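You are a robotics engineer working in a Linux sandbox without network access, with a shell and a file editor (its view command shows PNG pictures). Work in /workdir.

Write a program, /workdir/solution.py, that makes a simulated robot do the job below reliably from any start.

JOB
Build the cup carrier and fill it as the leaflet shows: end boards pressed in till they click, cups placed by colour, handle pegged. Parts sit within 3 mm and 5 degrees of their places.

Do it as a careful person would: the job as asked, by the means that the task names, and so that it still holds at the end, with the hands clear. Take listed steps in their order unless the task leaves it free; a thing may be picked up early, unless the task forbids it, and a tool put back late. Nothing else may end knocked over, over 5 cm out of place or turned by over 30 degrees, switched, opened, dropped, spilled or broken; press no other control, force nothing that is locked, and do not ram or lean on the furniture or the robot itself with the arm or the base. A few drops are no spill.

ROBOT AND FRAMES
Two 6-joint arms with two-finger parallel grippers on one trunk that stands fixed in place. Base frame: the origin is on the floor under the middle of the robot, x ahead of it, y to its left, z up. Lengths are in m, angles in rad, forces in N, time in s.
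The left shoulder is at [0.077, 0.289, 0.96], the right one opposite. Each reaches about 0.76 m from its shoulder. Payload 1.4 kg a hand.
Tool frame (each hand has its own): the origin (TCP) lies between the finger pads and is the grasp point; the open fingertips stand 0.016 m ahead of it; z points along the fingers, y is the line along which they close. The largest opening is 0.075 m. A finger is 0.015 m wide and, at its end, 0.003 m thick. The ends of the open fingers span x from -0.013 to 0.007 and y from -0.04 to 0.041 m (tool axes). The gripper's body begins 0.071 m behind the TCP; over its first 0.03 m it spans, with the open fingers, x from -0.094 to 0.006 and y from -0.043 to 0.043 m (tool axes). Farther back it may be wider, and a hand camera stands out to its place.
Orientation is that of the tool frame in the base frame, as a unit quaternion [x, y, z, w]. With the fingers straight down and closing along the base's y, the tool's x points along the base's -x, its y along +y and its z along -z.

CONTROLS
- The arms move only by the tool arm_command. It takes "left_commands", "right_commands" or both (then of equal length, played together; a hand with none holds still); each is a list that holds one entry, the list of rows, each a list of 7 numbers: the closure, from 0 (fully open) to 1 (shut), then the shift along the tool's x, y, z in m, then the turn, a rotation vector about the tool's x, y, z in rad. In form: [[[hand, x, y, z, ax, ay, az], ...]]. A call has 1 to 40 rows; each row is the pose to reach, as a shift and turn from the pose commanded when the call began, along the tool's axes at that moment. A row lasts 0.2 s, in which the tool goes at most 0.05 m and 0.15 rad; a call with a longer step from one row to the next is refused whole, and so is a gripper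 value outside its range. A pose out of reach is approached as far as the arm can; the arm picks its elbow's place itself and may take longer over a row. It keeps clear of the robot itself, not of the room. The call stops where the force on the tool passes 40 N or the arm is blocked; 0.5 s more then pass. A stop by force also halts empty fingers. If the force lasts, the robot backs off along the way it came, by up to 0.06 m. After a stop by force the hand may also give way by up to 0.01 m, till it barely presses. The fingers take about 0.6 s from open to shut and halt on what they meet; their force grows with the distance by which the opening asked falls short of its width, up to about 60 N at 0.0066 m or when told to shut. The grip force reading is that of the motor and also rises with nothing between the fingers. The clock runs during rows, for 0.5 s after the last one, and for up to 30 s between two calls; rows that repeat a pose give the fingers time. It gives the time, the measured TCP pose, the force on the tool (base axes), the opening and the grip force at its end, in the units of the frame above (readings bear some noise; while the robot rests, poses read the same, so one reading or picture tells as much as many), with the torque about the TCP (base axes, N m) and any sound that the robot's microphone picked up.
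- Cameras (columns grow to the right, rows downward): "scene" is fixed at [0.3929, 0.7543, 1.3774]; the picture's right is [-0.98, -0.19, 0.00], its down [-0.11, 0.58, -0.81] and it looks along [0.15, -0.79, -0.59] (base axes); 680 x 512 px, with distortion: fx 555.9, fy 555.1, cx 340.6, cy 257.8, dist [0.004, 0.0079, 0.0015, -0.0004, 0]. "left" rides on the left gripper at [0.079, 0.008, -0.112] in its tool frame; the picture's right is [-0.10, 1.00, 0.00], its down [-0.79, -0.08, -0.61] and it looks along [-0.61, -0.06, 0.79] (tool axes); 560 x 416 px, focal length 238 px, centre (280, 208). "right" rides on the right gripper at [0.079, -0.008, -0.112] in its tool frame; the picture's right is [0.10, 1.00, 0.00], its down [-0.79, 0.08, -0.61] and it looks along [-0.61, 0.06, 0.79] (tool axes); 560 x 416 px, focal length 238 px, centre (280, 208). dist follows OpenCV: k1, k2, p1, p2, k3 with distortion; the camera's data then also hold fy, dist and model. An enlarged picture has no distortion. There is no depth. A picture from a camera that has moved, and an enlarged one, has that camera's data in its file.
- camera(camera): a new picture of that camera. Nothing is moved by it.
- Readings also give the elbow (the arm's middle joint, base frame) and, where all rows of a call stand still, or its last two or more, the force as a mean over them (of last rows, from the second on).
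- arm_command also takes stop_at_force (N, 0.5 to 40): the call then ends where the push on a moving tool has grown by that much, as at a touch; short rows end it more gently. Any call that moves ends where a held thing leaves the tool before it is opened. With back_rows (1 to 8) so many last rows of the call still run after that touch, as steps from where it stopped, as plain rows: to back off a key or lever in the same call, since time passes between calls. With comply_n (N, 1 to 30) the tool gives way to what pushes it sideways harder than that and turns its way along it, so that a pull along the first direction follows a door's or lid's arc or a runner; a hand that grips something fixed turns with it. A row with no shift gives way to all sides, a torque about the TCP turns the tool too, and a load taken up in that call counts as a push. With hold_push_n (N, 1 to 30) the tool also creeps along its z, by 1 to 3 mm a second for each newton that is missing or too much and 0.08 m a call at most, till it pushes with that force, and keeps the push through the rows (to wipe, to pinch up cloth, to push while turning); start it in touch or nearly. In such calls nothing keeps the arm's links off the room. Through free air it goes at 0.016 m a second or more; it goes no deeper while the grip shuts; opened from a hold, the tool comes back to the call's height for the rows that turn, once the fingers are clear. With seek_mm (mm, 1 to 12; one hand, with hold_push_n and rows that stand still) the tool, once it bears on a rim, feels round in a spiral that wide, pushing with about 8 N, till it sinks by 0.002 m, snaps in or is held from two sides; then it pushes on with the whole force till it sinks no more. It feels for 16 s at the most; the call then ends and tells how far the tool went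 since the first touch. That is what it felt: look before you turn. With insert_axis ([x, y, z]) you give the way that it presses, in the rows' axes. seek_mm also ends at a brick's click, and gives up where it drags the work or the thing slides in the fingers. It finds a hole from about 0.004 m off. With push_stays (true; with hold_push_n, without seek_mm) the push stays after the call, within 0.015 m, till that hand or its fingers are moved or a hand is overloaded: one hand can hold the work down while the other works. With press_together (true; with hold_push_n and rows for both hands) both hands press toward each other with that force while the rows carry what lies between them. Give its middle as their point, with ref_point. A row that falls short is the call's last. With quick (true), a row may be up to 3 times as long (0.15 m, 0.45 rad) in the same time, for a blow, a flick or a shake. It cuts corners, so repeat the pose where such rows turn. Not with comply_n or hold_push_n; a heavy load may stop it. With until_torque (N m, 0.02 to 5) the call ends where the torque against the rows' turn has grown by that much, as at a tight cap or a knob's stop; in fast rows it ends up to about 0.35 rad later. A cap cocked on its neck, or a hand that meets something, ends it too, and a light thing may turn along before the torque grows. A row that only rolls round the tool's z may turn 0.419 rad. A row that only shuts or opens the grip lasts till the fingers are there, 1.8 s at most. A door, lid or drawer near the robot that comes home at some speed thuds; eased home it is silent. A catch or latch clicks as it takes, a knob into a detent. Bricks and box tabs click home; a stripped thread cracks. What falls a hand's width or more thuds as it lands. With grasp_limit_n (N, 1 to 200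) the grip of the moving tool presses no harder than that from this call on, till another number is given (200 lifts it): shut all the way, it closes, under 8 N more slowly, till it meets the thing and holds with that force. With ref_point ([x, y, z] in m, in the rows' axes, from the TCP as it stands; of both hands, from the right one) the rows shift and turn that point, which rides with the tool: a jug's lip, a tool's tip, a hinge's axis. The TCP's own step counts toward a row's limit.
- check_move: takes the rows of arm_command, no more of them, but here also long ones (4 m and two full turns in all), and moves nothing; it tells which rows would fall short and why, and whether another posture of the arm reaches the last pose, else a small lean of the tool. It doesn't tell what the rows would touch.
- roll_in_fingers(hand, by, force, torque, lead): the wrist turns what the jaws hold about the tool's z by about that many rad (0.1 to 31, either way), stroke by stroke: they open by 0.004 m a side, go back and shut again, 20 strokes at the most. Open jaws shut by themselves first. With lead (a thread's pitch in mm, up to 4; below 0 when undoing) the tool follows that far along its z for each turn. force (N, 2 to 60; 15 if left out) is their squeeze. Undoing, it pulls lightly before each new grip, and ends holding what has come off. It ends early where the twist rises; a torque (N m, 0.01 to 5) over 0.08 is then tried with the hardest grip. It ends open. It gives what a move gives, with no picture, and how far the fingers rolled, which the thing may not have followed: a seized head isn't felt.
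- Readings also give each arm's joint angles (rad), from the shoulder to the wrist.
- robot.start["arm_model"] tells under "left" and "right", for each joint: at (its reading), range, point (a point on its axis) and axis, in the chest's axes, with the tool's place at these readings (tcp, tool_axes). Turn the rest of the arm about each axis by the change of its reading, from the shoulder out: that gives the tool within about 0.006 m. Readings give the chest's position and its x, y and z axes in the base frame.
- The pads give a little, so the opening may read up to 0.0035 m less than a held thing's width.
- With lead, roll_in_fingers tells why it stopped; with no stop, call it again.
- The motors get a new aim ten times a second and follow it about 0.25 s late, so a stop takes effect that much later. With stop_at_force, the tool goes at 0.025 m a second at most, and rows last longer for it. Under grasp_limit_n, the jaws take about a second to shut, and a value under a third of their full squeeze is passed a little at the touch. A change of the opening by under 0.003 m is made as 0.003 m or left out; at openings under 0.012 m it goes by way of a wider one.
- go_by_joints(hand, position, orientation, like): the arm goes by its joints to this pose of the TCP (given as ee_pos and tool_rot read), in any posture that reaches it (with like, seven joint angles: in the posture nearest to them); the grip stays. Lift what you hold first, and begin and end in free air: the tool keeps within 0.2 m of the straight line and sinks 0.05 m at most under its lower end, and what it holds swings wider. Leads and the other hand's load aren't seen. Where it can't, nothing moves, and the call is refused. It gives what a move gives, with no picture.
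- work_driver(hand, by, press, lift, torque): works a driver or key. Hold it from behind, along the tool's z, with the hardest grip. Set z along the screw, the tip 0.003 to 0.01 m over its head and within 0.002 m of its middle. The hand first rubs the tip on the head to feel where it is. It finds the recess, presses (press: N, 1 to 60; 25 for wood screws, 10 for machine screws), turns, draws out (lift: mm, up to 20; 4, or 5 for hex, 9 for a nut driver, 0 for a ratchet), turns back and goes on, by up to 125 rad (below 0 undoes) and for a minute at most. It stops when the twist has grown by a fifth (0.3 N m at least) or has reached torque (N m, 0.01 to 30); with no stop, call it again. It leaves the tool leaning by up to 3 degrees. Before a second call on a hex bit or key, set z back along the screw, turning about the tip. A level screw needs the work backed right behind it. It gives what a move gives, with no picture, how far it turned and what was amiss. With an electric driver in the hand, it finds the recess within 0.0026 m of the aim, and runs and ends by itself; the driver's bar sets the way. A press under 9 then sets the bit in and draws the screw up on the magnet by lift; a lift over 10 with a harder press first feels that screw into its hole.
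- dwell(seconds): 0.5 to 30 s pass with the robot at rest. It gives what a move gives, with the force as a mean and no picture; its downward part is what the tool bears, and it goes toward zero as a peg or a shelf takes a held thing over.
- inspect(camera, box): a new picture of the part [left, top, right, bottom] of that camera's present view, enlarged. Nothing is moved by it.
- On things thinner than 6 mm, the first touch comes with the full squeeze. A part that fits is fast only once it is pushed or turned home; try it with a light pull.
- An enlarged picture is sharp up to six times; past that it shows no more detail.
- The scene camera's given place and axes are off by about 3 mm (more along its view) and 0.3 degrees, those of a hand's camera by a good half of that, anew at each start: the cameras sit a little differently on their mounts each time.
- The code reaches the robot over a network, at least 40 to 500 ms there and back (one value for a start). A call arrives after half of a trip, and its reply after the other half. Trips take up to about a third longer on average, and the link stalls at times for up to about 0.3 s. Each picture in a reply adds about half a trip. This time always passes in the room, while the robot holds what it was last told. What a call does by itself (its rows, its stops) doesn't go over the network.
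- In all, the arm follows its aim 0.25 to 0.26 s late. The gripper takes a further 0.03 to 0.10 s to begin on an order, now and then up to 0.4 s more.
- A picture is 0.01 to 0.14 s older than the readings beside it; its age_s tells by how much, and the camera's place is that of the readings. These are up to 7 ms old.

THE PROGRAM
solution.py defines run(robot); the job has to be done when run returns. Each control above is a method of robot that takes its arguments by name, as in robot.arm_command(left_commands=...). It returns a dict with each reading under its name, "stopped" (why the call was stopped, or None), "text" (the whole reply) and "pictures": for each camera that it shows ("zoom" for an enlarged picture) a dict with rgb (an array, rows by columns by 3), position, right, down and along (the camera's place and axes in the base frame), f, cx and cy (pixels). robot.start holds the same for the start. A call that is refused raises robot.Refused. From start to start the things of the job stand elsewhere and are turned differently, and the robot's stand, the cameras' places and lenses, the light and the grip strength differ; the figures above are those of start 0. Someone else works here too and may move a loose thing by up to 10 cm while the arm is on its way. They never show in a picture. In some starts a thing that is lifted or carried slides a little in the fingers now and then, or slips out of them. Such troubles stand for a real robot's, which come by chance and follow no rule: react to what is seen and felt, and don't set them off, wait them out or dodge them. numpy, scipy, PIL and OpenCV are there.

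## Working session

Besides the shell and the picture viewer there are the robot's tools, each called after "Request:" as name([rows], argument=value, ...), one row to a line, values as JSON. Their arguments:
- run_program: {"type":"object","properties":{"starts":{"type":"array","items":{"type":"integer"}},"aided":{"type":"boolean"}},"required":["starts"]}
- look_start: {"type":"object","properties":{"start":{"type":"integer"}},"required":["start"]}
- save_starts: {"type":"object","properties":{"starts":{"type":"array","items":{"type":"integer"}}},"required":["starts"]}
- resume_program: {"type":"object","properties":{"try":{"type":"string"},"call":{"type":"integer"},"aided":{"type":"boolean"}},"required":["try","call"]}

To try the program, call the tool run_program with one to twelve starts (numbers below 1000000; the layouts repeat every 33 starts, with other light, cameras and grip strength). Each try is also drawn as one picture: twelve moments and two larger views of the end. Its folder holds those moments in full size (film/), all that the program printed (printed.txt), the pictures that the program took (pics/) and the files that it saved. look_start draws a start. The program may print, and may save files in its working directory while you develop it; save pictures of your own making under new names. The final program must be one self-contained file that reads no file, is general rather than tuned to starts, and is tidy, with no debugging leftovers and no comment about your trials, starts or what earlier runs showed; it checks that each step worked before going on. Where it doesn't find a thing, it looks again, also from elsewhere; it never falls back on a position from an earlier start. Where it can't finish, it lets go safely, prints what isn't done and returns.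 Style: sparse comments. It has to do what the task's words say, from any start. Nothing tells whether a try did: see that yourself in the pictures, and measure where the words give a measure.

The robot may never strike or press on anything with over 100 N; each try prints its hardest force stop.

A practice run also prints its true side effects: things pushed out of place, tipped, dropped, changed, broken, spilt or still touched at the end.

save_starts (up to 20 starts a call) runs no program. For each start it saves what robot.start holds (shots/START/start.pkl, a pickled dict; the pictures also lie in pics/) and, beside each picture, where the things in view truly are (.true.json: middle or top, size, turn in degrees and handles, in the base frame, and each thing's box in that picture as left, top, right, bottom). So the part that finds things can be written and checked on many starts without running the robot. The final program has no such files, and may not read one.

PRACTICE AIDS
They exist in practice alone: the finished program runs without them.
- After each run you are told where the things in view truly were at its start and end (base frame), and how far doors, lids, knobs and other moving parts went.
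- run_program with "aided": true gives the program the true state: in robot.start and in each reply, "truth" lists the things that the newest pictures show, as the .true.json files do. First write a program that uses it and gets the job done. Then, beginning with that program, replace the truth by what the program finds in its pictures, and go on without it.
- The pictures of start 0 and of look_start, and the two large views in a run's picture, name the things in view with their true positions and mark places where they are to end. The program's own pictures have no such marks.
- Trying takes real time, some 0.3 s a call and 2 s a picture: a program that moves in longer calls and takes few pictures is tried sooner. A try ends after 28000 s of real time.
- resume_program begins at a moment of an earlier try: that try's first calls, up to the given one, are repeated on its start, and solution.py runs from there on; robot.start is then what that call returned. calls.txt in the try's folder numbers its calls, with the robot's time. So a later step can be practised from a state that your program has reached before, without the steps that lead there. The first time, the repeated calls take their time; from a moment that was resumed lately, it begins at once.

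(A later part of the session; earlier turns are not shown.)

```bash
cd /workdir/dev; cat src/k_cell.py src/f_hand.py
```

```text
# ---------------------------------------------------------------- the two hands among the things

SLIPS = [shift(z=(10 + z) * MM) @ turn(y=a * DEG) @ shift(z=-10 * MM) for a in (0, -7, 7, -18, 18, -35, 35) for z in (0, 13)]
IN_PLANE = np.array([1, 0, 1, 0, 1, 0])
SLIPPING = np.array([6 * MM, 1 * MM, 6 * MM, 0.7 * DEG, 6 * DEG, 0.7 * DEG])


def has_slid(T, least):
    """Whether a pose differs from none by more than so many mm or degrees."""
    return max(norm(twist(T)[:3]) / MM, norm(twist(T)[3:]) / DEG) > least


class Cell:
    """Moves the hands about and keeps what is known of the things up to date."""

    def __init__(self, robot):
        self.hands = [Hand(robot, 'left', 1), Hand(robot, 'right', -1)]
        self.things, self.stock, self.bounds = [], [], ANYWHERE
        self.home, self.fallen = set(), set()

    def other(self, hand):
        return self.hands[hand is self.hands[0]]

    def family(self, node):
        """The things that share a foot with this one, and so move with it."""
        return [n for n in self.things if n.chain()[-1] is node.chain()[-1]]

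    def space(self, hand, without=(), shy=True):
        things = [n for n in self.things if n not in (*without, hand.load)]
        return Space(hand, things, self.other(hand) if shy else None)

    def spaces(self, *without):
        return [self.space(hand, without, shy=False) for hand in self.hands]

    def way_to(self, hand, goal):
        hull, space = hull_at(hand.width), self.space(hand)
        if hand.load:
            hull = np.vstack([hull, apply(inv(hand.tool.T), hand.load.dots())])
        legs = route(space, hand.q, goal, hull)
        if legs is None and (apart := space.apart(hand.q, hull)) < 0.01:
            space.shyness += apart - 0.01
            legs = route(space, hand.q, goal, hull)
        return legs

    def follow(self, hand, legs):
        for leg, pace in zip(legs, (0.6, 1, 0.45)):
            if leg:
                start = hand.q
                hand.drive(leg, pace)
                if hand.adrift and leg is legs[1]:
                    hand.jump(hand.aim)
                if norm(hand.tool.T[:3, 3] - hand.pose_at(leg[-1])[:3, 3]) > 0.035 and not hand.adrift:
                    hand.drive(leg[-2::-1] + [start], 0.5)
                    raise Upset(f'the {hand.name} hand was held up on its way')

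    def try_travel(self, hand, goal):
        legs = self.way_to(hand, goal)
        if legs is not None:
            spy('travel', hand.name, [len(leg) for leg in legs])  #DBG
            self.follow(hand, legs)
        return legs is not None

    def travel(self, hand, goal):
        hand.slack = between(np.eye(4), hand.slack, 0.6)
        hand.refresh()
        if not self.try_travel(hand, goal):
            self.park(self.other(hand))
            if not self.try_travel(hand, goal):
                raise Upset(f'the {hand.name} hand has no clear way')

    def parked(self, hand):
        return norm(hand.tool.T[:3, 3] - stance(hand, PARKED)[:3, 3]) < 0.04

    def park(self, hand):
        if not self.parked(hand) and not self.try_travel(hand, backward(hand.side, stance(hand, PARKED))[0]):
            raise Upset(f'the {hand.name} hand has no clear way back')

    def make_room(self, hand, joints):
        space = self.space(hand)
        space.things = space.other
        if min(space.gap(q, hull_at(OPEN), 0) for q in joints) < 0.018:
            self.park(self.other(hand))

    def look(self, sights, subject, guesses=()):
        """Takes a picture for each (hand, points to show) and fits the hands and the things near them to these."""
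        views = [hand.view(focus, self.other(hand).body) for hand, focus in sights]
        spy_look(self, views, sights, subject, guesses)  #DBG
        return self.match(views, sights, subject, guesses)

    def match(self, views, sights, subject, guesses):
        centre = np.vstack([focus for _, focus in sights]).mean(0)
        nodes = [n for n in self.things if n.shape is not LEAFLET and norm(n.middle() - centre) < n.shape.radius + 0.12]
        free = {m: m.play for n in nodes + [hand.tool for hand, _ in sights] for m in n.chain() if m.play is not None}
        before = {n: n.T for n in free}
        priors = {n: T for n, T in before.items() if n.seat is None}
        held = any(hand.load is subject for hand in self.hands)

        def attempt(start, stages):
            settle(start)
            fit = Fit(views, nodes, self.things, free, stages, priors)
            shares = [fit.support(nodes, view)[0] for view in views]
            merit = np.mean(shares) + 0.5 * fit.support([subject])[0] - 2e-4 * fit.cost
            return merit, min(shares), fit, {n: n.T for n in free}

        tries = [attempt(before, FINE), attempt(before, COARSE)]
        if max(tries, key=first)[1] < 0.7 or max(tries, key=first)[2].support([subject])[0] < 0.55:
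            tries.append(attempt(before, WIDE))
        _, _, fit, poses = max(tries, key=first)
        settle(poses)
        share = fit.support([subject])[0]
        if held and share < max(0.55, subject.share - 0.05):
            guesses = SLIPS
        if self.reconsider(views, subject, guesses, held, share):
            _, _, fit, poses = attempt({n: n.T for n in free}, FINE)
        spy('look', [round(v.zoom, 1) for v in views], [round(fit.support(nodes, v)[0], 2) for v in views], round(fit.cost), *[tw(inv(before[h.tool]) @ h.tool.T) for h, _ in sights], [round(t[0], 2) for t in tries], round(share, 2), [round(fit.support([subject], v)[0], 2) for v in views])  #DBG
        spy_fit(self, views, fit, subject)  #DBG
        subject.share = fit.support([subject])[0]
        for node in nodes:
            family = self.family(node)
            if node is family[0] and node.shape not in (RACK, STAND) and node.chain()[-1].name == 'foot':
                astray = fit.support(family)[1] > 15 and evidence(views, family, self.things, fit) < 0.25
            else:
                astray = node is subject and fit.support([node])[1] > 15 and subject.share < 0.3
            if astray:
                settle(before)
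                raise Upset(f'the {node.name} is not where it was', None if held and node is subject else node)
        for hand in self.hands:
            hand.trust()
        return fit

    def reconsider(self, views, part, guesses, held, share):
        """Tries other ways in which a part may sit in its seat or in the fingers; tells whether one is better."""
        seat, tries = part.parent, [(share + 0.04, part.parent.T)]
        for guess in guesses:
            seat.T = seat.seat @ guess
            fit = Fit(views, [part], self.things, {seat: SLIPPING if held else seat.play}, COARSE, held and {seat: seat.T})
            share, count = fit.support([part])
            tries.append((share * (count > 15 and (not held or has_slid(inv(seat.seat) @ seat.T, 5))), seat.T))
        seat.T = max(tries, key=first)[1]
        better = seat.T is not tries[0][1]
        if better and held:
            seat.seat = untwist(twist(seat.T) * IN_PLANE)
        if better: spy('reconsidered', tw(tries[0][1]), tw(seat.T), [round(t[0], 2) for t in tries])  #DBG
        return better

    def watch(self, hand, points, worker_joints):
        """Takes a hand to where its camera sees the points from another side than the working hand's does."""
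        worker, centre = self.other(hand), points.mean(0)
        ghosts = [n for q in worker_joints for n in worker.ghost(q)]
        own = unit(centre - worker.eye.world()[:3, 3])
        eye, hull = hand.eye.T, hull_at(hand.width)
        ahead = [shift(*-(eye[:3, 3] + distance * unit(np.array([-0.24, side, 1]))))
                 for distance in (0.25, 0.3, 0.37) for side in (-0.4, 0, 0.4)]
        tools = np.array([hanging(*centre, heading, lean, sway) for heading in range(-120, 121, 15)
                          for lean in (10, 25, 40, 52, 63) for sway in (-20, 0, 20)])
        tools = np.vstack([(tools[:, None] @ np.array(ahead)).reshape(-1, 4, 4), [hand.tool.T]])
        joints, margin = hand.joints_for(tools)
        sight = centre - (tools @ eye)[:, :3, 3]
        cost = (2 * abs(unit(sight) @ own) ** 2 + 4 * norm(sight, axis=1) + 2 * abs(unit(sight)[:, 2] + 0.5)
                + 0.1 * abs(joints - hand.q).sum(1))
        cost[-1] -= 0.3
        space, choices = self.space(hand, shy=False), []
        space.other = tree_of(*(n.dots() for n in ghosts))
        for k in [k for k in np.argsort(cost) if margin[k] > 0.1][:500]:
            if len(choices) > 5 and cost[k] > min(choices)[0]:
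                break
            if space.gap(joints[k], hull) > 0.02:
                hand.tool.T = tools[k]
                choices.append((cost[k] + 4 - 4 * hand.lens.sees(points, self.things + ghosts[:7], 6 * MM).mean(), k))
        hand.refresh()
        for _, k in sorted(choices)[:8]:
            spy('watch', round(_, 1), k, sight[k])  #DBG
            if k == len(tools) - 1 or self.try_travel(hand, joints[k]):
                return True
        self.park(hand)
        return False

    def outlooks(self, spot):
        """The free hands: one where it is, then each at the stances that face the spot best."""
        hands = [hand for hand in self.hands if not hand.load]
        yield min(hands, key=lambda h: norm(h.tool.T[:3, 3] - spot))
        stances = [(hand, stance(hand, numbers)) for hand in hands for numbers in SURVEY]
        for hand, T in sorted(stances, key=lambda s: norm(apply(inv(s[1] @ s[0].eye.T), spot) * [1, 1, 0.5])):
            goal = backward(hand.side, T)[0]
            self.make_room(hand, [goal])
            if self.try_travel(hand, goal):
                hand.slack = np.eye(4)
                hand.refresh()
                yield hand

    def seek(self, views, node, family, known, bounds):
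        """Looks for a thing as it should stand on the table."""
        foot, wood = node.chain()[-1], [n for n in family if n.shape.hue == 'wood']
        foot.play = LOOSE
        if len(family) > 1 or node.shape is BASE:
            return search(views, foot, wood, known, bounds, 0.04 if len(wood) > 2 else 0.014, 2 * math.pi)
        return hunt(views, node, known, bounds) if node.shape in RESTS else 0.0

    def find_again(self, node):
        """Looks for a thing, with all that rests on it; a part that seems to have fallen has to be found so twice."""
        foot = node.chain()[-1]
        family = [n for n in self.stock if n.chain()[-1] is foot]
        known, was = [n for n in self.things if n not in family], {node: node.T, foot: foot.T}
        spot, views, count, guess = node.middle(), [], 0, None
        near = np.clip(spot[:2] + [[-0.18], [0.18]], *self.bounds) if node in self.things else self.bounds
        may_fall = family == [node] and node.shape in KINDS and node in self.things
        for count, hand in enumerate(self.outlooks(spot), 1):
            foci = [None] + ([] if guess is None or not hand.lens.sees(guess, []).any() else [guess])
            views += [hand.view(focus, self.other(hand).body).freeze() for focus in foci]
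            worth = self.seek(views, node, family, known, near if count < 6 else self.bounds)
            spy('again', node.name, count, round(worth, 2), node.middle())  #DBG
            found = worth > max(SEEN, 0.65 - 0.04 * count + 0.12 * may_fall)
            if not found and may_fall and count > 2 and count % 2:
                settle(was)
                worth = comb(views, node, known, self.bounds) - max(worth - 0.6, 0)
                spy('combed', round(worth, 2), tw(node.world()))  #DBG
                found = worth > 0.55 and guess is not None and norm(node.middle() - guess.mean(0)) < 0.008
                guess = corners(node)
                self.fallen |= {node} if found else set()
            spy_views(views, family, known)  #DBG
            if found:
                self.things += [n for n in family if n not in self.things]
                return
            settle(was)
        raise Failed(f'the {node.name} was not found')
# ---------------------------------------------------------------- one arm with its hand and camera

OPEN = 0.075
LASH = np.array([2.1, 2.0, 0.8, 0.0, 0.9, 0.8]) * 1e-3
STIFFNESS = np.array([80.0, 80, 80, 20, 20, 20])
FRICTION = np.array([4.9, 3, 7, 5.3, 7.2, 6.6]) * 1e-3
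FRICTION_PER_REACH = np.array([0, 25, 0, 0, 0, 0]) * 1e-3
CLOSE_ENOUGH = np.array([1.0, 1.2, 1.5, 2, 3, 3]) * 1e-3
SHAKE, SHAKE_PERIODS = np.array([2.2, 1.6, 2.2, 3, 3, 3]), np.array([4.3, 3.4, 5.2, 3.8, 4.7, 3.1])
ERRORS = np.r_[[0.003] * 3, 0.007, 0.007, 0.003, 0.01, 0.015, 0.015, [0.04] * 3, [0.0014] * 3, [0.002] * 3]


def hull_at(width):
    return np.vstack([FINGERS[0].dots - EY * width / 2, FINGERS[1].dots + EY * width / 2, PALM.dots, BOOM.dots])


class Hand:
    """Keeps the tool's true pose, from the readings and what the pictures showed to be amiss with them."""

    def __init__(self, robot, name, side):
        self.robot, self.name, self.side = robot, name, side
        self.tool = Node(name, play=spread(2.5, 2.5, 0.4, 0.4))
        self.eye = Node('camera', parent=self.tool)
        self.fingers = [Node('finger', shape, parent=self.tool) for shape in FINGERS]
        self.gripper = self.fingers + [Node('palm', shape, parent=self.tool) for shape in (PALM, BOOM)]
        self.limbs = [Node('limb', shape) for shape in LIMBS]
        self.body = self.gripper + self.limbs
        self.frame, self.offsets, self.slack = np.eye(4), np.zeros(6), np.eye(4)
        self.way, self.push = np.zeros(6), np.zeros(3)
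        self.sag = np.zeros(6)
        self.closure, self.load, self.grasp, self.cloth = 0.0, None, None, None
        self.heard, self.adrift = '', False
        self.read(robot.start)
        self.goal, self.aim = self.q, self.tool.T
        picture = robot.start['pictures'][name]
        self.mount = self.eye.T = inv(self.tool.T) @ camera_pose(picture)
        self.lens = View(picture, self.eye, self.gripper[:3], np.zeros(3))
        self.lens.rgb = None  #DBG

    def set_errors(self, errors):
        errors, shoulder = errors * ERRORS, shift(0.06, 0.3 * self.side, 0.96)
        self.frame, self.offsets = shoulder @ untwist(errors[:6]) @ inv(shoulder), errors[6:12]
        self.eye.T = self.mount @ untwist(errors[12:])

    def pose_at(self, q):
        return self.frame @ forward(self.side, q + self.offsets) @ self.slack

    def joints_for(self, T):
        return backward(self.side, inv(self.frame) @ T @ inv(self.slack), self.offsets)

    def limbs_at(self, q):
        return [self.frame @ F for F in links(self.side, q + self.offsets)[1:4]]

    def read(self, reply):
        """The joint readings are coarse, so the tool's pose is used to sharpen them."""
        q = np.delete(reply[self.name + '_joint angles'], 2)
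        T = pose(reply[self.name + '_ee_pos'], Rotation.from_quat(reply[self.name + '_tool_rot']).as_matrix())
        F, weight = forward(self.side, q), np.array([6, 6, 6, 1, 1, 1])
        miss = np.r_[T[:3, 3] - F[:3, 3], twist(T @ inv(F))[3:]]
        J = joint_rates(self.side, q) * weight[:, None]
        self.q = q + np.linalg.solve(J.T @ J + np.eye(6), J.T @ (miss * weight)) - LASH * self.way
        self.width = float(reply[self.name + '_grip_width'])
        self.force = np.array(reply[self.name + '_ft_force'])
        self.refresh()

    def refresh(self):
        self.tool.T = self.pose_at(self.q)
        for finger, side in zip(self.fingers, (-1, 1)):
            finger.T = shift(y=side * self.width / 2)
        for limb, T in zip(self.limbs, self.limbs_at(self.q)):
            limb.T = T

    def trust(self):
        """Takes the tool's pose, as a fit has left it, for the true one."""
        self.slack = self.slack @ inv(self.pose_at(self.q)) @ self.tool.T

    def ghost(self, q):
        """The arm and hand as they would stand at these joint angles."""
        return ([Node(n.name, n.shape, self.pose_at(q) @ n.T) for n in self.gripper]
                + [Node('limb', shape, T) for shape, T in zip(LIMBS, self.limbs_at(q))])

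    def jump(self, T):
        """Goes by the robot's own path to a pose as it is read; for free air only."""
        q = backward(self.side, T)[0]
        self.way = np.where(abs(q - self.goal) > 0.03, np.sign(q - self.goal), self.way)
        self.read(self.robot.go_by_joints(hand=self.name, position=T[:3, 3].tolist(), like=np.insert(q, 2, 0).tolist(),
                                          orientation=Rotation.from_matrix(T[:3, :3]).as_quat().tolist()))
        self.goal, self.aim, self.adrift = q, T, False

    def send(self, poses, **options):
        rows, last = [], self.aim
        for T in poses:
            step = twist(inv(last) @ T)
            n = int(max(norm(step[:3]) / 0.048, norm(step[3:]) / 0.14)) + 1
            rows += [between(last, T, (k + 1) / n) for k in range(n)]
            last = T
        for k in range(0, len(rows), 40):
            self.play([self.aim] + rows[k:k + 40], options)

    def play(self, poses, options):
        rows = [[self.closure, *twist(inv(poses[0]) @ T).tolist()] for T in poses[1:]]
        reply = self.robot.arm_command(**{self.name + '_commands': [rows]}, **options)
        self.aim, stopped = poses[-1], reply['stopped']
        self.read(reply)
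        self.heard += ' '.join(line for line in reply['text'].splitlines() if line.startswith('heard'))
        spy_reply(self, reply)  #DBG
        if stopped:
            self.aim = forward(self.side, self.q)
        elif short := re.search(r'out of reach.*?\(row (\d+): ([^;]*);(?: short by ([\d.]+) m)?', reply['text']):
            reached, asked = poses[int(short[1]) - 1:][:2]
            self.aim = between(asked, reached, min(1, float(short[3] or 1) / (norm((asked - reached)[:3, 3]) + 1e-6)))
            stopped = short[2]
        if stopped:
            self.goal, self.push, self.adrift = self.q, np.zeros(3), True
        if self.load and ('left the tool' in reply['text'] or self.width < 0.5 * self.grasp.width):
            raise Upset(f'the {self.load.name} slipped out of the {self.name} hand', self.load)
        if stopped:
            raise Stopped(f'the {self.name} arm was stopped: {stopped}')

    def friction(self, q):
        return FRICTION + FRICTION_PER_REACH * norm(joint_rates(self.side, q)[:3, 0])

    def command(self, q, push):
        q = q + self.sag + joint_rates(self.side, q)[:3].T @ push / STIFFNESS
        return forward(self.side, np.clip(q, Q_LOW + 0.004, Q_HIGH - 0.004))

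    def shake(self, push, vigour=1.0, rows=12):
        """Jiggles all joints just past their friction while pushing lightly, so that a part slips into its seat."""
        t = np.arange(1, rows + 1)[:, None]
        waves = np.sin(2 * math.pi * t / SHAKE_PERIODS + 1e4 * self.q) * np.minimum(np.minimum(t, rows - t) / 2, 1)
        self.push, self.way = np.array(push, float), np.zeros(6)
        self.send([self.command(self.goal + w * vigour * SHAKE * self.friction(self.goal), self.push) for w in waves])

    def drive(self, path, pace=1.0, push=(0, 0, 0), free=True):
        """Eases the joints along a path, leading them by what friction holds back and by what `push` (N) needs."""
        path = np.vstack([self.q if free else self.goal, path])
        path = np.vstack([path[0]] + [np.linspace(a, b, int(abs(b - a).max() / 0.05) + 2)[1:]
                                      for a, b in zip(path, path[1:])])
        poses = [forward(self.side, q) for q in path]
        steps = np.array([twist(inv(a) @ b) for a, b in zip(poses, poses[1:])])
        effort = np.r_[0, np.cumsum(np.maximum(norm(steps[:, :3], axis=1) / 0.035, norm(steps[:, 3:], axis=1) / 0.1)
                                    + 1e-9)] / pace
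        u = np.linspace(0, 1, int(max(1.5 * effort[-1], norm(push - self.push) / 2.5)) + 3)[1:]
        u = u * u * (3 - 2 * u)
        rows = np.array([np.interp(u * effort[-1], effort, column) for column in path.T]).T
        aims, run = [], np.zeros(6)
        for q, change, s in zip(rows, np.diff(np.vstack([path[0], rows]), axis=0), u):
            self.way = np.clip(self.way + change / 2e-3, -1, 1)
            run = np.where(run * change >= 0, run, 0) + change
            drag = self.friction(q) * np.sign(run) * (abs(run) > CLOSE_ENOUGH)
            aims.append(self.command(q + drag, self.push + s * (push - self.push)))
        self.goal, self.push = path[-1], np.array(push, float)
        before = self.q  #DBG
        self.send(aims)
        spy_move(self, before, drag, pace, free)  #DBG
        if free:
            self.sag = self.sag + [0.25, 0.45, 0.45, 0.45, 0.25, 0.25] * np.clip(self.goal - self.q, -0.012, 0.012) * (drag != 0)
            self.sag = np.clip(self.sag, -0.03, 0.03)

    def straight(self, T, start):
        start = self.pose_at(start)
        count = int(norm(T[:3, 3] - start[:3, 3]) / 0.01) + 1
        q = self.joints_for(np.array([between(start, T, (k + 1) / count) for k in range(count)]))[0]
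        return np.clip(q, Q_LOW, Q_HIGH)

    def slide(self, T, pace=0.3, push=(0, 0, 0), free=True):
        self.drive(self.straight(T, self.q if free else self.goal), pace, push, free)

    def relax(self):
        self.goal = self.q
        self.drive(self.q, free=False)

    def press(self, push):
        self.drive(self.goal, push=push, free=False)

    def open(self, width):
        self.closure = float(np.clip(1 - width / OPEN, 0, 1))
        self.send([self.aim] * 2)

    def shut(self, force):
        self.closure = 1.0
        self.send([self.aim] * 5, grasp_limit_n=force)

    def view(self, focus=None, hiders=()):
        """A picture, enlarged about the points `focus` as far as the camera has them in view."""
        size = self.lens.size
        uv = np.array([[0, 0], size]) if focus is None else np.clip(self.lens.project(focus), 0, size)
        part = max((np.ptp(uv, axis=0) + 24) / size)
        if part > 0.9:
            picture = self.robot.camera(camera=self.name)['pictures'][self.name]
        else:
            half = max(part, 0.25) * size / 2
            middle = np.clip((uv.min(0) + uv.max(0)) / 2, half, size - half)
            box = np.round(np.r_[middle - half, middle + half]).astype(int).tolist()
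            picture = self.robot.inspect(camera=self.name, box=box)['pictures']['zoom']
        view = View(picture, self.eye, [*self.lens.body, *hiders], self.cloth)
        view.zoom, self.cloth = view.f / self.lens.f, view.cloth
        return view
```

```bash
cd /workdir/dev; cat src/j_grasps.py src/i_space.py src/h_stock.py
```

```text
# ---------------------------------------------------------------- how each part is taken and put in

class Grasp:
    """The tool's pose on a part, its width there, and the openings for taking it and for leaving it in its seat."""

    def __init__(self, T, width, cost, fitting=True, *, spare):
        self.T, self.width, self.cost, self.fitting = T, width * MM, cost, fitting
        self.wide, self.narrow = (width + np.array(spare)) * MM


class Kind:
    """How a part is handled; lengths are in mm.

    `pinches` (x, z, closing axis, width) are where it may be taken from any side, `turns` is its symmetry,
    `mouths` are the distances from home at which it meets an opening, `push` is the force that seats it,
    `play` how loosely it then sits and `leeway` how far off any of its corners may end."""

    def __init__(self, grasps, pinches, spare, squeeze, turns, mouths, push, play, leeway, way=-EZ):
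        self.grasps = [Grasp(*grasp, spare=spare) for grasp in grasps]
        self.spare, self.squeeze = spare, squeeze
        self.turns = np.array([turn(z=2 * math.pi * k / turns) for k in range(turns)])
        self.mouths, self.push, self.way = np.array(mouths) * MM, push, way
        self.play, self.leeway = np.r_[np.array(play[:3]) * MM, np.array(play[3:]) * DEG], leeway * MM
        self.close_grasps = [Grasp(*grasp, spare=[spare[1]] * 2) for grasp in grasps]
        self.odd_grasps = [grasp for pinch in pinches for grasp in all_round(*pinch)]


def all_round(x, z, axis, width):
    site = shift(x * MM, 0, z * MM) @ {'x': turn(z=math.pi / 2), 'y': np.eye(4), 'z': turn(x=math.pi / 2)}[axis]
    return [Grasp(site @ turn(y=angle * DEG) @ turn(z=roll) @ shift(z=(depth - 16) * MM), width,
                  4 + abs(x) / 50 - depth / 3, False, spare=(16, 16))
            for angle in range(0, 360, 18) for roll in (0, math.pi) for depth in (0, 2.2, 5, 9)]


def by_the_tips(x, low, lean, heading=0):
    """A grasp whose lower fingertip corner is at the height `low`, with the tips' middle at x along its heading."""
    T = hanging(0, 0, 0, 0, lean)
    tips = apply(T, [[6.5 * MM, 0, 16 * MM], [-5 * MM, 0, 16 * MM]])
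    return turn(z=heading * DEG) @ shift(x * MM - tips[:, 0].mean(), 0, low * MM - tips[:, 2].min()) @ T


HOVER = 0.045
CUP = Kind([(by_the_tips(-3 + lean / 5, low, lean), 48.6, abs(lean - 12) / 20 + (low - 49) / 7)
            for low, leans in ((49, (0, 12, 25)), (56, (-12, 0, 12, 23, 34, 44))) for lean in leans]
           + [(by_the_tips(-3 + lean / 5, 50, lean), 48.6, lean / 20, False) for lean in (53, 62)],
           [(0, 22, 'y', 46), (0, 52, 'y', 48)], (18, 6), 25, 24, [42], 0, (2, 2, 0.5, 0.3, 0.3, 0), 1.9)
KINDS = {
    LONG: Kind([(by_the_tips(x, low, lean), 6, abs(x) / 30 + abs(lean - 5) / 25 + (low - 21) / 5)
                for x, low in ((0, 21), (-62, 26), (0, 28), (58, 26)) for lean in (-15, 0, 10, 20, 32, 42)],
               [(x, z, 'y', 6) for x in (0, 62) for z in (14, 36)] + [(95, 14, 'y', 6)]
               + [(x, 25, 'z', 50) for x in (0, 62)],
               (18, 14), 200, 2, [8], 5, (0.8, 0.5, 0.7, 3, 0.4, 0.3), 2.8),
    CROSS: Kind([(by_the_tips(x - 6 + lean / 3 + (28 - low) / 2, low, lean), 8, 1 + abs(lean - 5) / 25 + (low - 21) / 4)
                 for x in (-31, 31) for low, leans in ((21, (-5, 5, 18)), (27, (-15, -5, 5, 18, 30, 42)))
                 for lean in leans]
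                + [(by_the_tips(x, 22, lean), 8, 2, False) for x, lean in ((55, -10), (58, 0), (64, 15), (-55, 45))],
                [(31, 14, 'y', 8), (31, 28, 'y', 8), (62, 31, 'y', 8), (0, 31, 'y', 8), (40, 21, 'z', 42)],
                (10, 10), 200, 2, [42, 21], 8, (0.8, 0.6, 0.8, 1.5, 0.5, 0.5), 2.5),
    END: Kind([(by_the_tips(-4 + lean / 3, low, lean), 8, abs(lean - 5) / 20 + 0.3 * (low < 90))
               for low in (72, 96) for lean in (-15, -7, 0, 8, 16, 26)]
              + [(by_the_tips(-3 + lean / 4, 103, lean, 90), 37, 1.5 + abs(lean - 15) / 20)
                 for lean in (-10, 0, 10, 20, 30, 40)],
              [(31, 16, 'y', 8), (60, 40, 'y', 8), (25, 62, 'y', 8), (0, 100, 'y', 8), (0, 112, 'x', 37)],
              (13, 13), 200, 2, [42, 21, 8], 32, (0.5, 0.5, 0.7, 0.6, 0.3, 0.3), 3),
    BAR: Kind([(by_the_tips(-109 + lean / 30, -5.5, lean), 14, abs(lean - 35) / 15) for lean in (35, 42)]
              + [(by_the_tips(108, -5.5, lean, 180), 14, abs(lean) / 15) for lean in (-20, -10, 0, 10)]
              + [(by_the_tips(x, -5.5, lean), 14, abs(x) / 50 + lean / 30, False)
                 for x in (-100, -50, 0) for lean in (0, 15, 30, 42)],
              [(x, 0, axis, width) for x in (0, 50, 92) for axis, width in (('y', 14), ('z', 16))],
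              (22, 12), 200, 2, [219, 33], 0, (4, 0.6, 0.7, 1.5, 0.3, 0.3), 1.8, EX),
    PEG: Kind([(hanging(0, 0, 19 * MM, 0, lean) @ shift(x=0.5 * MM, z=-11.5 * MM), 13.6, abs(lean) / 60)
               for lean in (-120, -105, -90, -72, -58, -48, -20, 0, 20, 40, 48, 58, 68, 78, 90, 105, 120)]
              + [(hanging(0, 0, z * MM, 0, lean) @ turn(z=roll * DEG) @ shift(z=-11.5 * MM), width, 2, False)
                 for z, lean, roll, width in ((6, 90, 0, 13.6), (6, -90, 0, 13.6), (6, 120, 0, 13.6),
                                              (0.5, 90, 90, 49), (0.5, 90, -90, 49))],
              [(0, 12, 'y', 13.6)], (13, 8), 40, 24, [24], 0, (0.5, 0.5, 3, 1, 1, 0), 2),
    **{shape: CUP for shape in CUPS.values()}}

# The leaflet: where the parts go on the base, and the pegs on the bar.
PLACES = {
    LONG: [shift(0, y * MM, 6 * MM) for y in (-PITCH, 0, PITCH)],
    CROSS: [flat(x * MM, 0, math.pi / 2, 14 * MM) for x in (-31, 31)],
    END: [flat(x * MM, 0, math.pi / 2, 6 * MM) for x in (-93, 93)],
    **{CUPS[hue]: [shift(x * MM, 31 * MM, 14 * MM), shift(-x * MM, -31 * MM, 14 * MM)]
       for hue, x in (('blue', -PITCH), ('green', PITCH), ('white', 0))},
    BAR: [shift(z=(6 + HOLE_Z) * MM)],
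    PEG: [shift(x * MM, 0, 8 * MM) for x in (-PEG_X, PEG_X)]}


class Option:
    """One way to be at a part: its pose as the grasp takes it, and the joint angles along the stroke that leads there."""

    def __init__(self, part, joints, cost):
        self.part, self.joints, self.cost, self.gap = part, joints, cost, None


def alike(shape, poses):
    """All the poses that a part can't be told apart in; a lying peg is also taken a little from the side."""
    turns = KINDS[shape].turns
    if shape is PEG and poses[0][2, 2] < 0.7:
        level = [T @ turn(z=math.atan2(T[2, 1], T[2, 0])) for T in poses]
        return np.array([T @ turn(z=(half + roll) * DEG) for T in level for half in (0, 180) for roll in (0, -12, 12)])
    return np.array([T @ R for T in poses for R in turns])


def way_up(tool):
    """The steepest way up along which the fingers come off what is between them."""
    return unit(EZ - tool[..., 2:3, 1] * tool[..., :3, 1] - 0.01 * tool[..., :3, 2] * abs(tool[..., 2:3, 1]))


def strokes(shape, poses, grasp, fitting):
    """The tool's poses on its way to each of the part's poses, from home backward."""
    kind = KINDS[shape]
    length = kind.mouths[0] + 0.02 if fitting else HOVER
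    backs = length * (-poses[:, :3, :3] @ kind.way if fitting else way_up(poses @ grasp.T))
    tools = np.repeat((poses @ grasp.T)[:, None], int(length / 0.04) + 2, 1)
    tools[..., :3, 3] += np.linspace(0, 1, tools.shape[1])[:, None] * backs[:, None]
    return tools


def awkwardness(hand, tools):
    joints, margin = hand.joints_for(tools)
    margin, wrist = margin.min(-1), abs(joints[..., 4:] - [math.pi / 2, 0]).max(-2)
    return joints, np.where(margin > 0.06, 10 * np.maximum(0.3 - margin, 0) + wrist @ [0.8, 0.3], np.inf)


def tightness(gap):
    return np.inf if gap < TIGHT else 0.025 / gap - 0.025 / FAR_OFF


def lowness(height):
    return np.inf if height < -MM else 0.6 * max(0, 2 - height / MM)


def reach(spaces, shape, poses, fitting=False, only=None, grasps=None):
    """For each (hand, grasp) that can get at a part in one of these poses, the best way of doing so."""
    poses, grasps, found = alike(shape, poses), grasps or KINDS[shape].grasps, {}
    for space, grasp in [(s, g) for s in spaces for g in dict.fromkeys(grasps + [s.hand.grasp] * bool(s.hand.load))]:
        if fitting > grasp.fitting or (only is not None and (space.hand, grasp) not in only):
            continue
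        hull = hull_at(grasp.narrow if fitting else grasp.wide)
        choices = [Option(*o) for o in zip(poses, *awkwardness(space.hand, strokes(shape, poses, grasp, fitting)))]
        while (best := min(choices, key=lambda o: o.cost)).cost < np.inf and best.gap is None:
            best.gap = space.gap(best.joints[0], hull, TABLE - 0.02)
            if best.gap > TIGHT:
                best.gap = min([best.gap] + [space.gap(q, hull, TABLE - 0.02) for q in best.joints[1:]])
            best.cost += tightness(best.gap) + lowness(apply(best.part @ grasp.T, hull)[:, 2].min() - TABLE)
        if best.cost < np.inf:
            found[space.hand, grasp] = best
    return found


def pair(picks, puts):
    """The best (cost, hand, grasp, pick, put) with one grasp for both."""
    plans = [(pick.cost + grasp.cost + puts[hand, grasp].cost, hand, grasp, pick, puts[hand, grasp])
             for (hand, grasp), pick in picks.items() if (hand, grasp) in puts]
    return min(plans, key=first, default=(np.inf, None, None, None, None))


def outlook(places, shape, T, partners, around=None):
    """For each of many places on the table, the least cost of getting at a part that is at T in its frame.

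    `partners` gives the (hand, grasp) in question and what each costs elsewhere; `around` holds what is in the way."""
    fitting, best, fixed = around is not None, np.full(len(places), np.inf), {}
    for (hand, grasp), extra in partners.items():
        tools = strokes(shape, alike(shape, [T]), grasp, fitting)
        if grasp not in fixed:
            hulls = [apply(tool, hull_at(grasp.narrow if fitting else grasp.wide)) for tool in tools[:, 0]]
            fixed[grasp] = np.array([tightness(nearest(around, X)) if fitting else lowness(X[:, 2].min())
                                     for X in hulls])
        clear = fixed[grasp] < np.inf
        if clear.any():
            costs = awkwardness(hand, places[:, None, None] @ tools[clear][:, [0, -1]])[1] + fixed[grasp][clear]
            best = np.minimum(best, costs.min(1) + grasp.cost + extra)
    return best


class Floor:
    """How much room the things and the table's edges leave at each spot of the table."""

    def __init__(self, things, bounds):
        self.bounds = bounds
        self.tree = tree_of(np.unique(np.round(np.vstack([n.dots() for n in things])[:, :2] / CELL), axis=0) * CELL)

    def room(self, places, outline):
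        X = np.einsum('pij,kj->pki', places[:, :2, :3], outline) + places[:, None, :2, 3]
        edges = np.minimum(X - self.bounds[0], self.bounds[1] - X).min((1, 2)) + 0.008
        return np.minimum(self.tree.query(X, distance_upper_bound=0.08)[0].min(1), edges)

    def places(self, bounds, gap, yaws, outline, least):
        spots = itertools.product(*(np.arange(lo, hi, gap) for lo, hi in np.transpose(bounds)), yaws)
        places = np.array([flat(*spot) for spot in spots])
        return places[self.room(places, outline) > least]


def sparse(X, gap):
    return X[np.unique(np.round(X[:, :2] / gap), axis=0, return_index=True)[1]]
# ---------------------------------------------------------------- where a hand can go

FAR_OFF = 0.03
TIGHT = 3.5 * MM


class Space:
    """How far a hand, with what it carries, stays from the things, the table and the rest of the robot."""

    def __init__(self, hand, things, other=None):
        self.hand, self.shyness = hand, 0.035
        self.things = tree_of(*(n.dots() for n in things))
        self.other = other and tree_of(*(n.dots() for n in other.body))
        self.trunk = tree_of(TRUNK.dots)

    def arm(self, q):
        return np.vstack([apply(T, s.dots) for s, T in zip(LIMBS, self.hand.limbs_at(q))])

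    def apart(self, q, hull):
        """How much farther from the other arm this one is than it has to be."""
        return min(nearest(self.other, apply(self.hand.pose_at(q), hull[::3]), self.shyness),
                   nearest(self.other, self.arm(q), max(self.shyness, 0.025)))

    def gap(self, q, hull, floor=TABLE):
        X, arm = apply(self.hand.pose_at(q), hull), self.arm(q)
        return min(X[:, 2].min() - floor, nearest(self.things, X), nearest(self.things, arm),
                   nearest(self.trunk, np.vstack([X[::3], arm[-len(LIMBS[2].dots):]]), 0.014),
                   self.apart(q, hull) if self.other else FAR_OFF)

    def passes(self, path, hull, least):
        legs = [np.linspace(a, b, int(abs(b - a) @ [30, 30, 25, 18, 15, 8]) + 2) for a, b in zip(path, path[1:])]
        return all(self.gap(q, hull) >= least for q in sorted(np.vstack([path[0], *legs]), key=lambda q: q[1] * 977 % 1))


def tree_of(*clouds):
    return cKDTree(np.vstack(clouds), balanced_tree=False, compact_nodes=False)


def nearest(tree, X, margin=0.0):
    bound = FAR_OFF + margin
    for points in (X[::13], X):
        bound = min(bound, tree.query(points, distance_upper_bound=bound)[0].min())
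    return bound - margin


def raised(hand, q, height):
    """Joint angles that take the tool straight up, or as nearly so as the wrist allows."""
    T = shift(z=height) @ hand.pose_at(q)
    outward = np.cross(unit((T[:3, 3] - hand.limbs_at(q)[0][:3, 3]) * [1, 1, 0]), EZ)
    tilts = [pose(T[:3, 3], pose(r=outward * a)[:3, :3] @ T[:3, :3]) for a in np.arange(0, 0.9, 0.03)]
    joints, margin = hand.joints_for(np.array(tilts))
    return joints[np.argmax(margin > 0.03)] if margin.max() > 0.03 else q


def route(space, start, goal, hull):
    """A clear way as up to three legs of joint-space stations (up, across, down), or None."""
    random, gaps = np.random.default_rng(0), [space.gap(q, hull) for q in (start, goal)]
    columns = [[q] + [raised(space.hand, q, h) for h in (0.035, 0.07, 0.11, 0.15, 0.2)] for q in (start, goal)]
    for least in (0.025, 0.015, 0.008):
        if space.passes([start, goal], hull, least if min(gaps) > least else 0.012):
            return [], [goal], []
        ups, downs = ([column[:k + 1] for k, q in enumerate(column) if space.gap(q, hull) >= least
                       and space.passes(column[:k + 1], hull, min(0.6 * gap, gap - 2 * MM, least))]
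                      for column, gap in zip(columns, gaps))
        pairs = sorted(itertools.product(ups, downs), key=lambda p: len(p[0]) + len(p[1]))
        for k, (up, down) in enumerate(pairs + pairs[::-1][:3] * 12):
            via = (up[-1] + down[-1]) / 2 + (k >= len(pairs)) * random.normal([0, -0.3, 0, 0.1, 0, 0], 0.25)
            across = [np.clip(via, Q_LOW + 0.03, Q_HIGH - 0.03), down[-1]]
            if space.passes([up[-1], *across], hull, least):
                return up[1:], across, down[-2::-1]
    return None
# ---------------------------------------------------------------- what is on the table

SEEN = 0.45
IN_RACK = np.array([2 * MM, 0.5 * MM, 0, 1.5 * DEG, 0, 0.4 * DEG])

# The ways in which a thing may rest: its pose over its foot, the level that shows best (mm), its period in yaw.
RESTS = {BASE: [(shift(), 14, 180)], BAR: [(shift(z=8 * MM), 12, 180)], STAND: [(shift(), 29, 180)],
         PEG: [(shift(z=6.8 * MM) @ turn(y=math.pi / 2), 7, 360), (shift(z=30 * MM), 48, 0)],
         CROSS: [(shift(), 30, 180)], **{shape: [(shift(), 66, 0)] for shape in CUPS.values()}}


def loose(name, shape, T=None):
    return Node(name, shape, RESTS.get(shape, [[None]])[0][0], Node('foot', T=T, play=LOOSE))


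def seated(T, parent, play):
    node = Node('seat', T=T, parent=parent, play=play)
    node.seat = T
    return node


def hunt(views, node, known, bounds):
    """Looks for a loose thing; tells the evidence for the place that it gives it."""
    found = []
    for node.T, level, period in RESTS[node.shape]:
        worth = search(views, node.parent, [node], known, bounds, level * MM, period * DEG, spread(8, 0, 0, 8))
        found.append((worth, node.T, node.parent.T))
    worth, node.T, node.parent.T = max(found, key=first)
    return worth


def find_leaflet(views, leaflet, known, bounds):
    best = 0, None
    spots = lattice(bounds)
    white = overhead(views, 'white', spots, TABLE + 5 * MM, known)
    cloth = np.maximum(overhead(views, 'cloth', spots, TABLE, known), 0)
    for yaw in np.arange(-40, 41, 1.5):
        strip = np.zeros((231, 231), np.float32)
        strip[116:126, 10:221] = 1 / 2110
        strip = cv2.warpAffine(strip, cv2.getRotationMatrix2D((115, 115), yaw, 1), strip.shape)
        score = cv2.filter2D(white, -1, strip) + cv2.filter2D(cloth, -1, strip[::-1, ::-1].copy())
        k = np.unravel_index(score.argmax(), score.shape)
        best = max(best, (score[k], flat(*spots[k], yaw * DEG)), key=first)
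    if best[0] > 0:
        leaflet.parent.T = best[1]
        Fit(views, [leaflet], known, {leaflet.parent: spread(10, 0, 0, 3)})
    return best[0]


class Stock:
    """The things of the job, as the survey's pictures show them."""

    def __init__(self, views, base):
        self.bounds, self.base = table_bounds(views), base
        self.rack = loose('rack', RACK)
        names = ['long slat'] * 3 + ['cross slat'] * 2 + ['end board'] * 2
        self.plates = [Node(name, shape, parent=seated(shift(0, (k - 3) * 36 * MM, 6 * MM), self.rack.parent, IN_RACK))
                       for k, (name, shape) in enumerate(zip(names, [LONG] * 3 + [CROSS] * 2 + [END] * 2))]
        self.cups = [loose(hue + ' cup', CUPS[hue]) for hue in ('green', 'blue', 'white') for _ in range(2)]
        self.bar, self.stand = loose('handle bar', BAR), loose('peg block', STAND)
        self.leaflet, self.pegs = loose('leaflet', LEAFLET), [loose('peg', PEG) for _ in range(2)]
        self.things, self.all = [base], [base]
        self.enter(search(views, self.rack.parent, self.plates, self.things, self.bounds, 0.04, 2 * math.pi),
                   self.rack, *self.plates)
        self.enter(find_leaflet(views, self.leaflet, self.things, self.bounds), self.leaflet)
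        for node in [*self.cups, self.bar, self.stand, *self.pegs]:
            self.enter(hunt(views, node, self.things, self.bounds), node)

    def enter(self, worth, *nodes):
        spy(nodes[0].name, round(worth, 2), nodes[0].middle())  #DBG
        self.all += nodes
        self.things += nodes if worth > SEEN else ()
```

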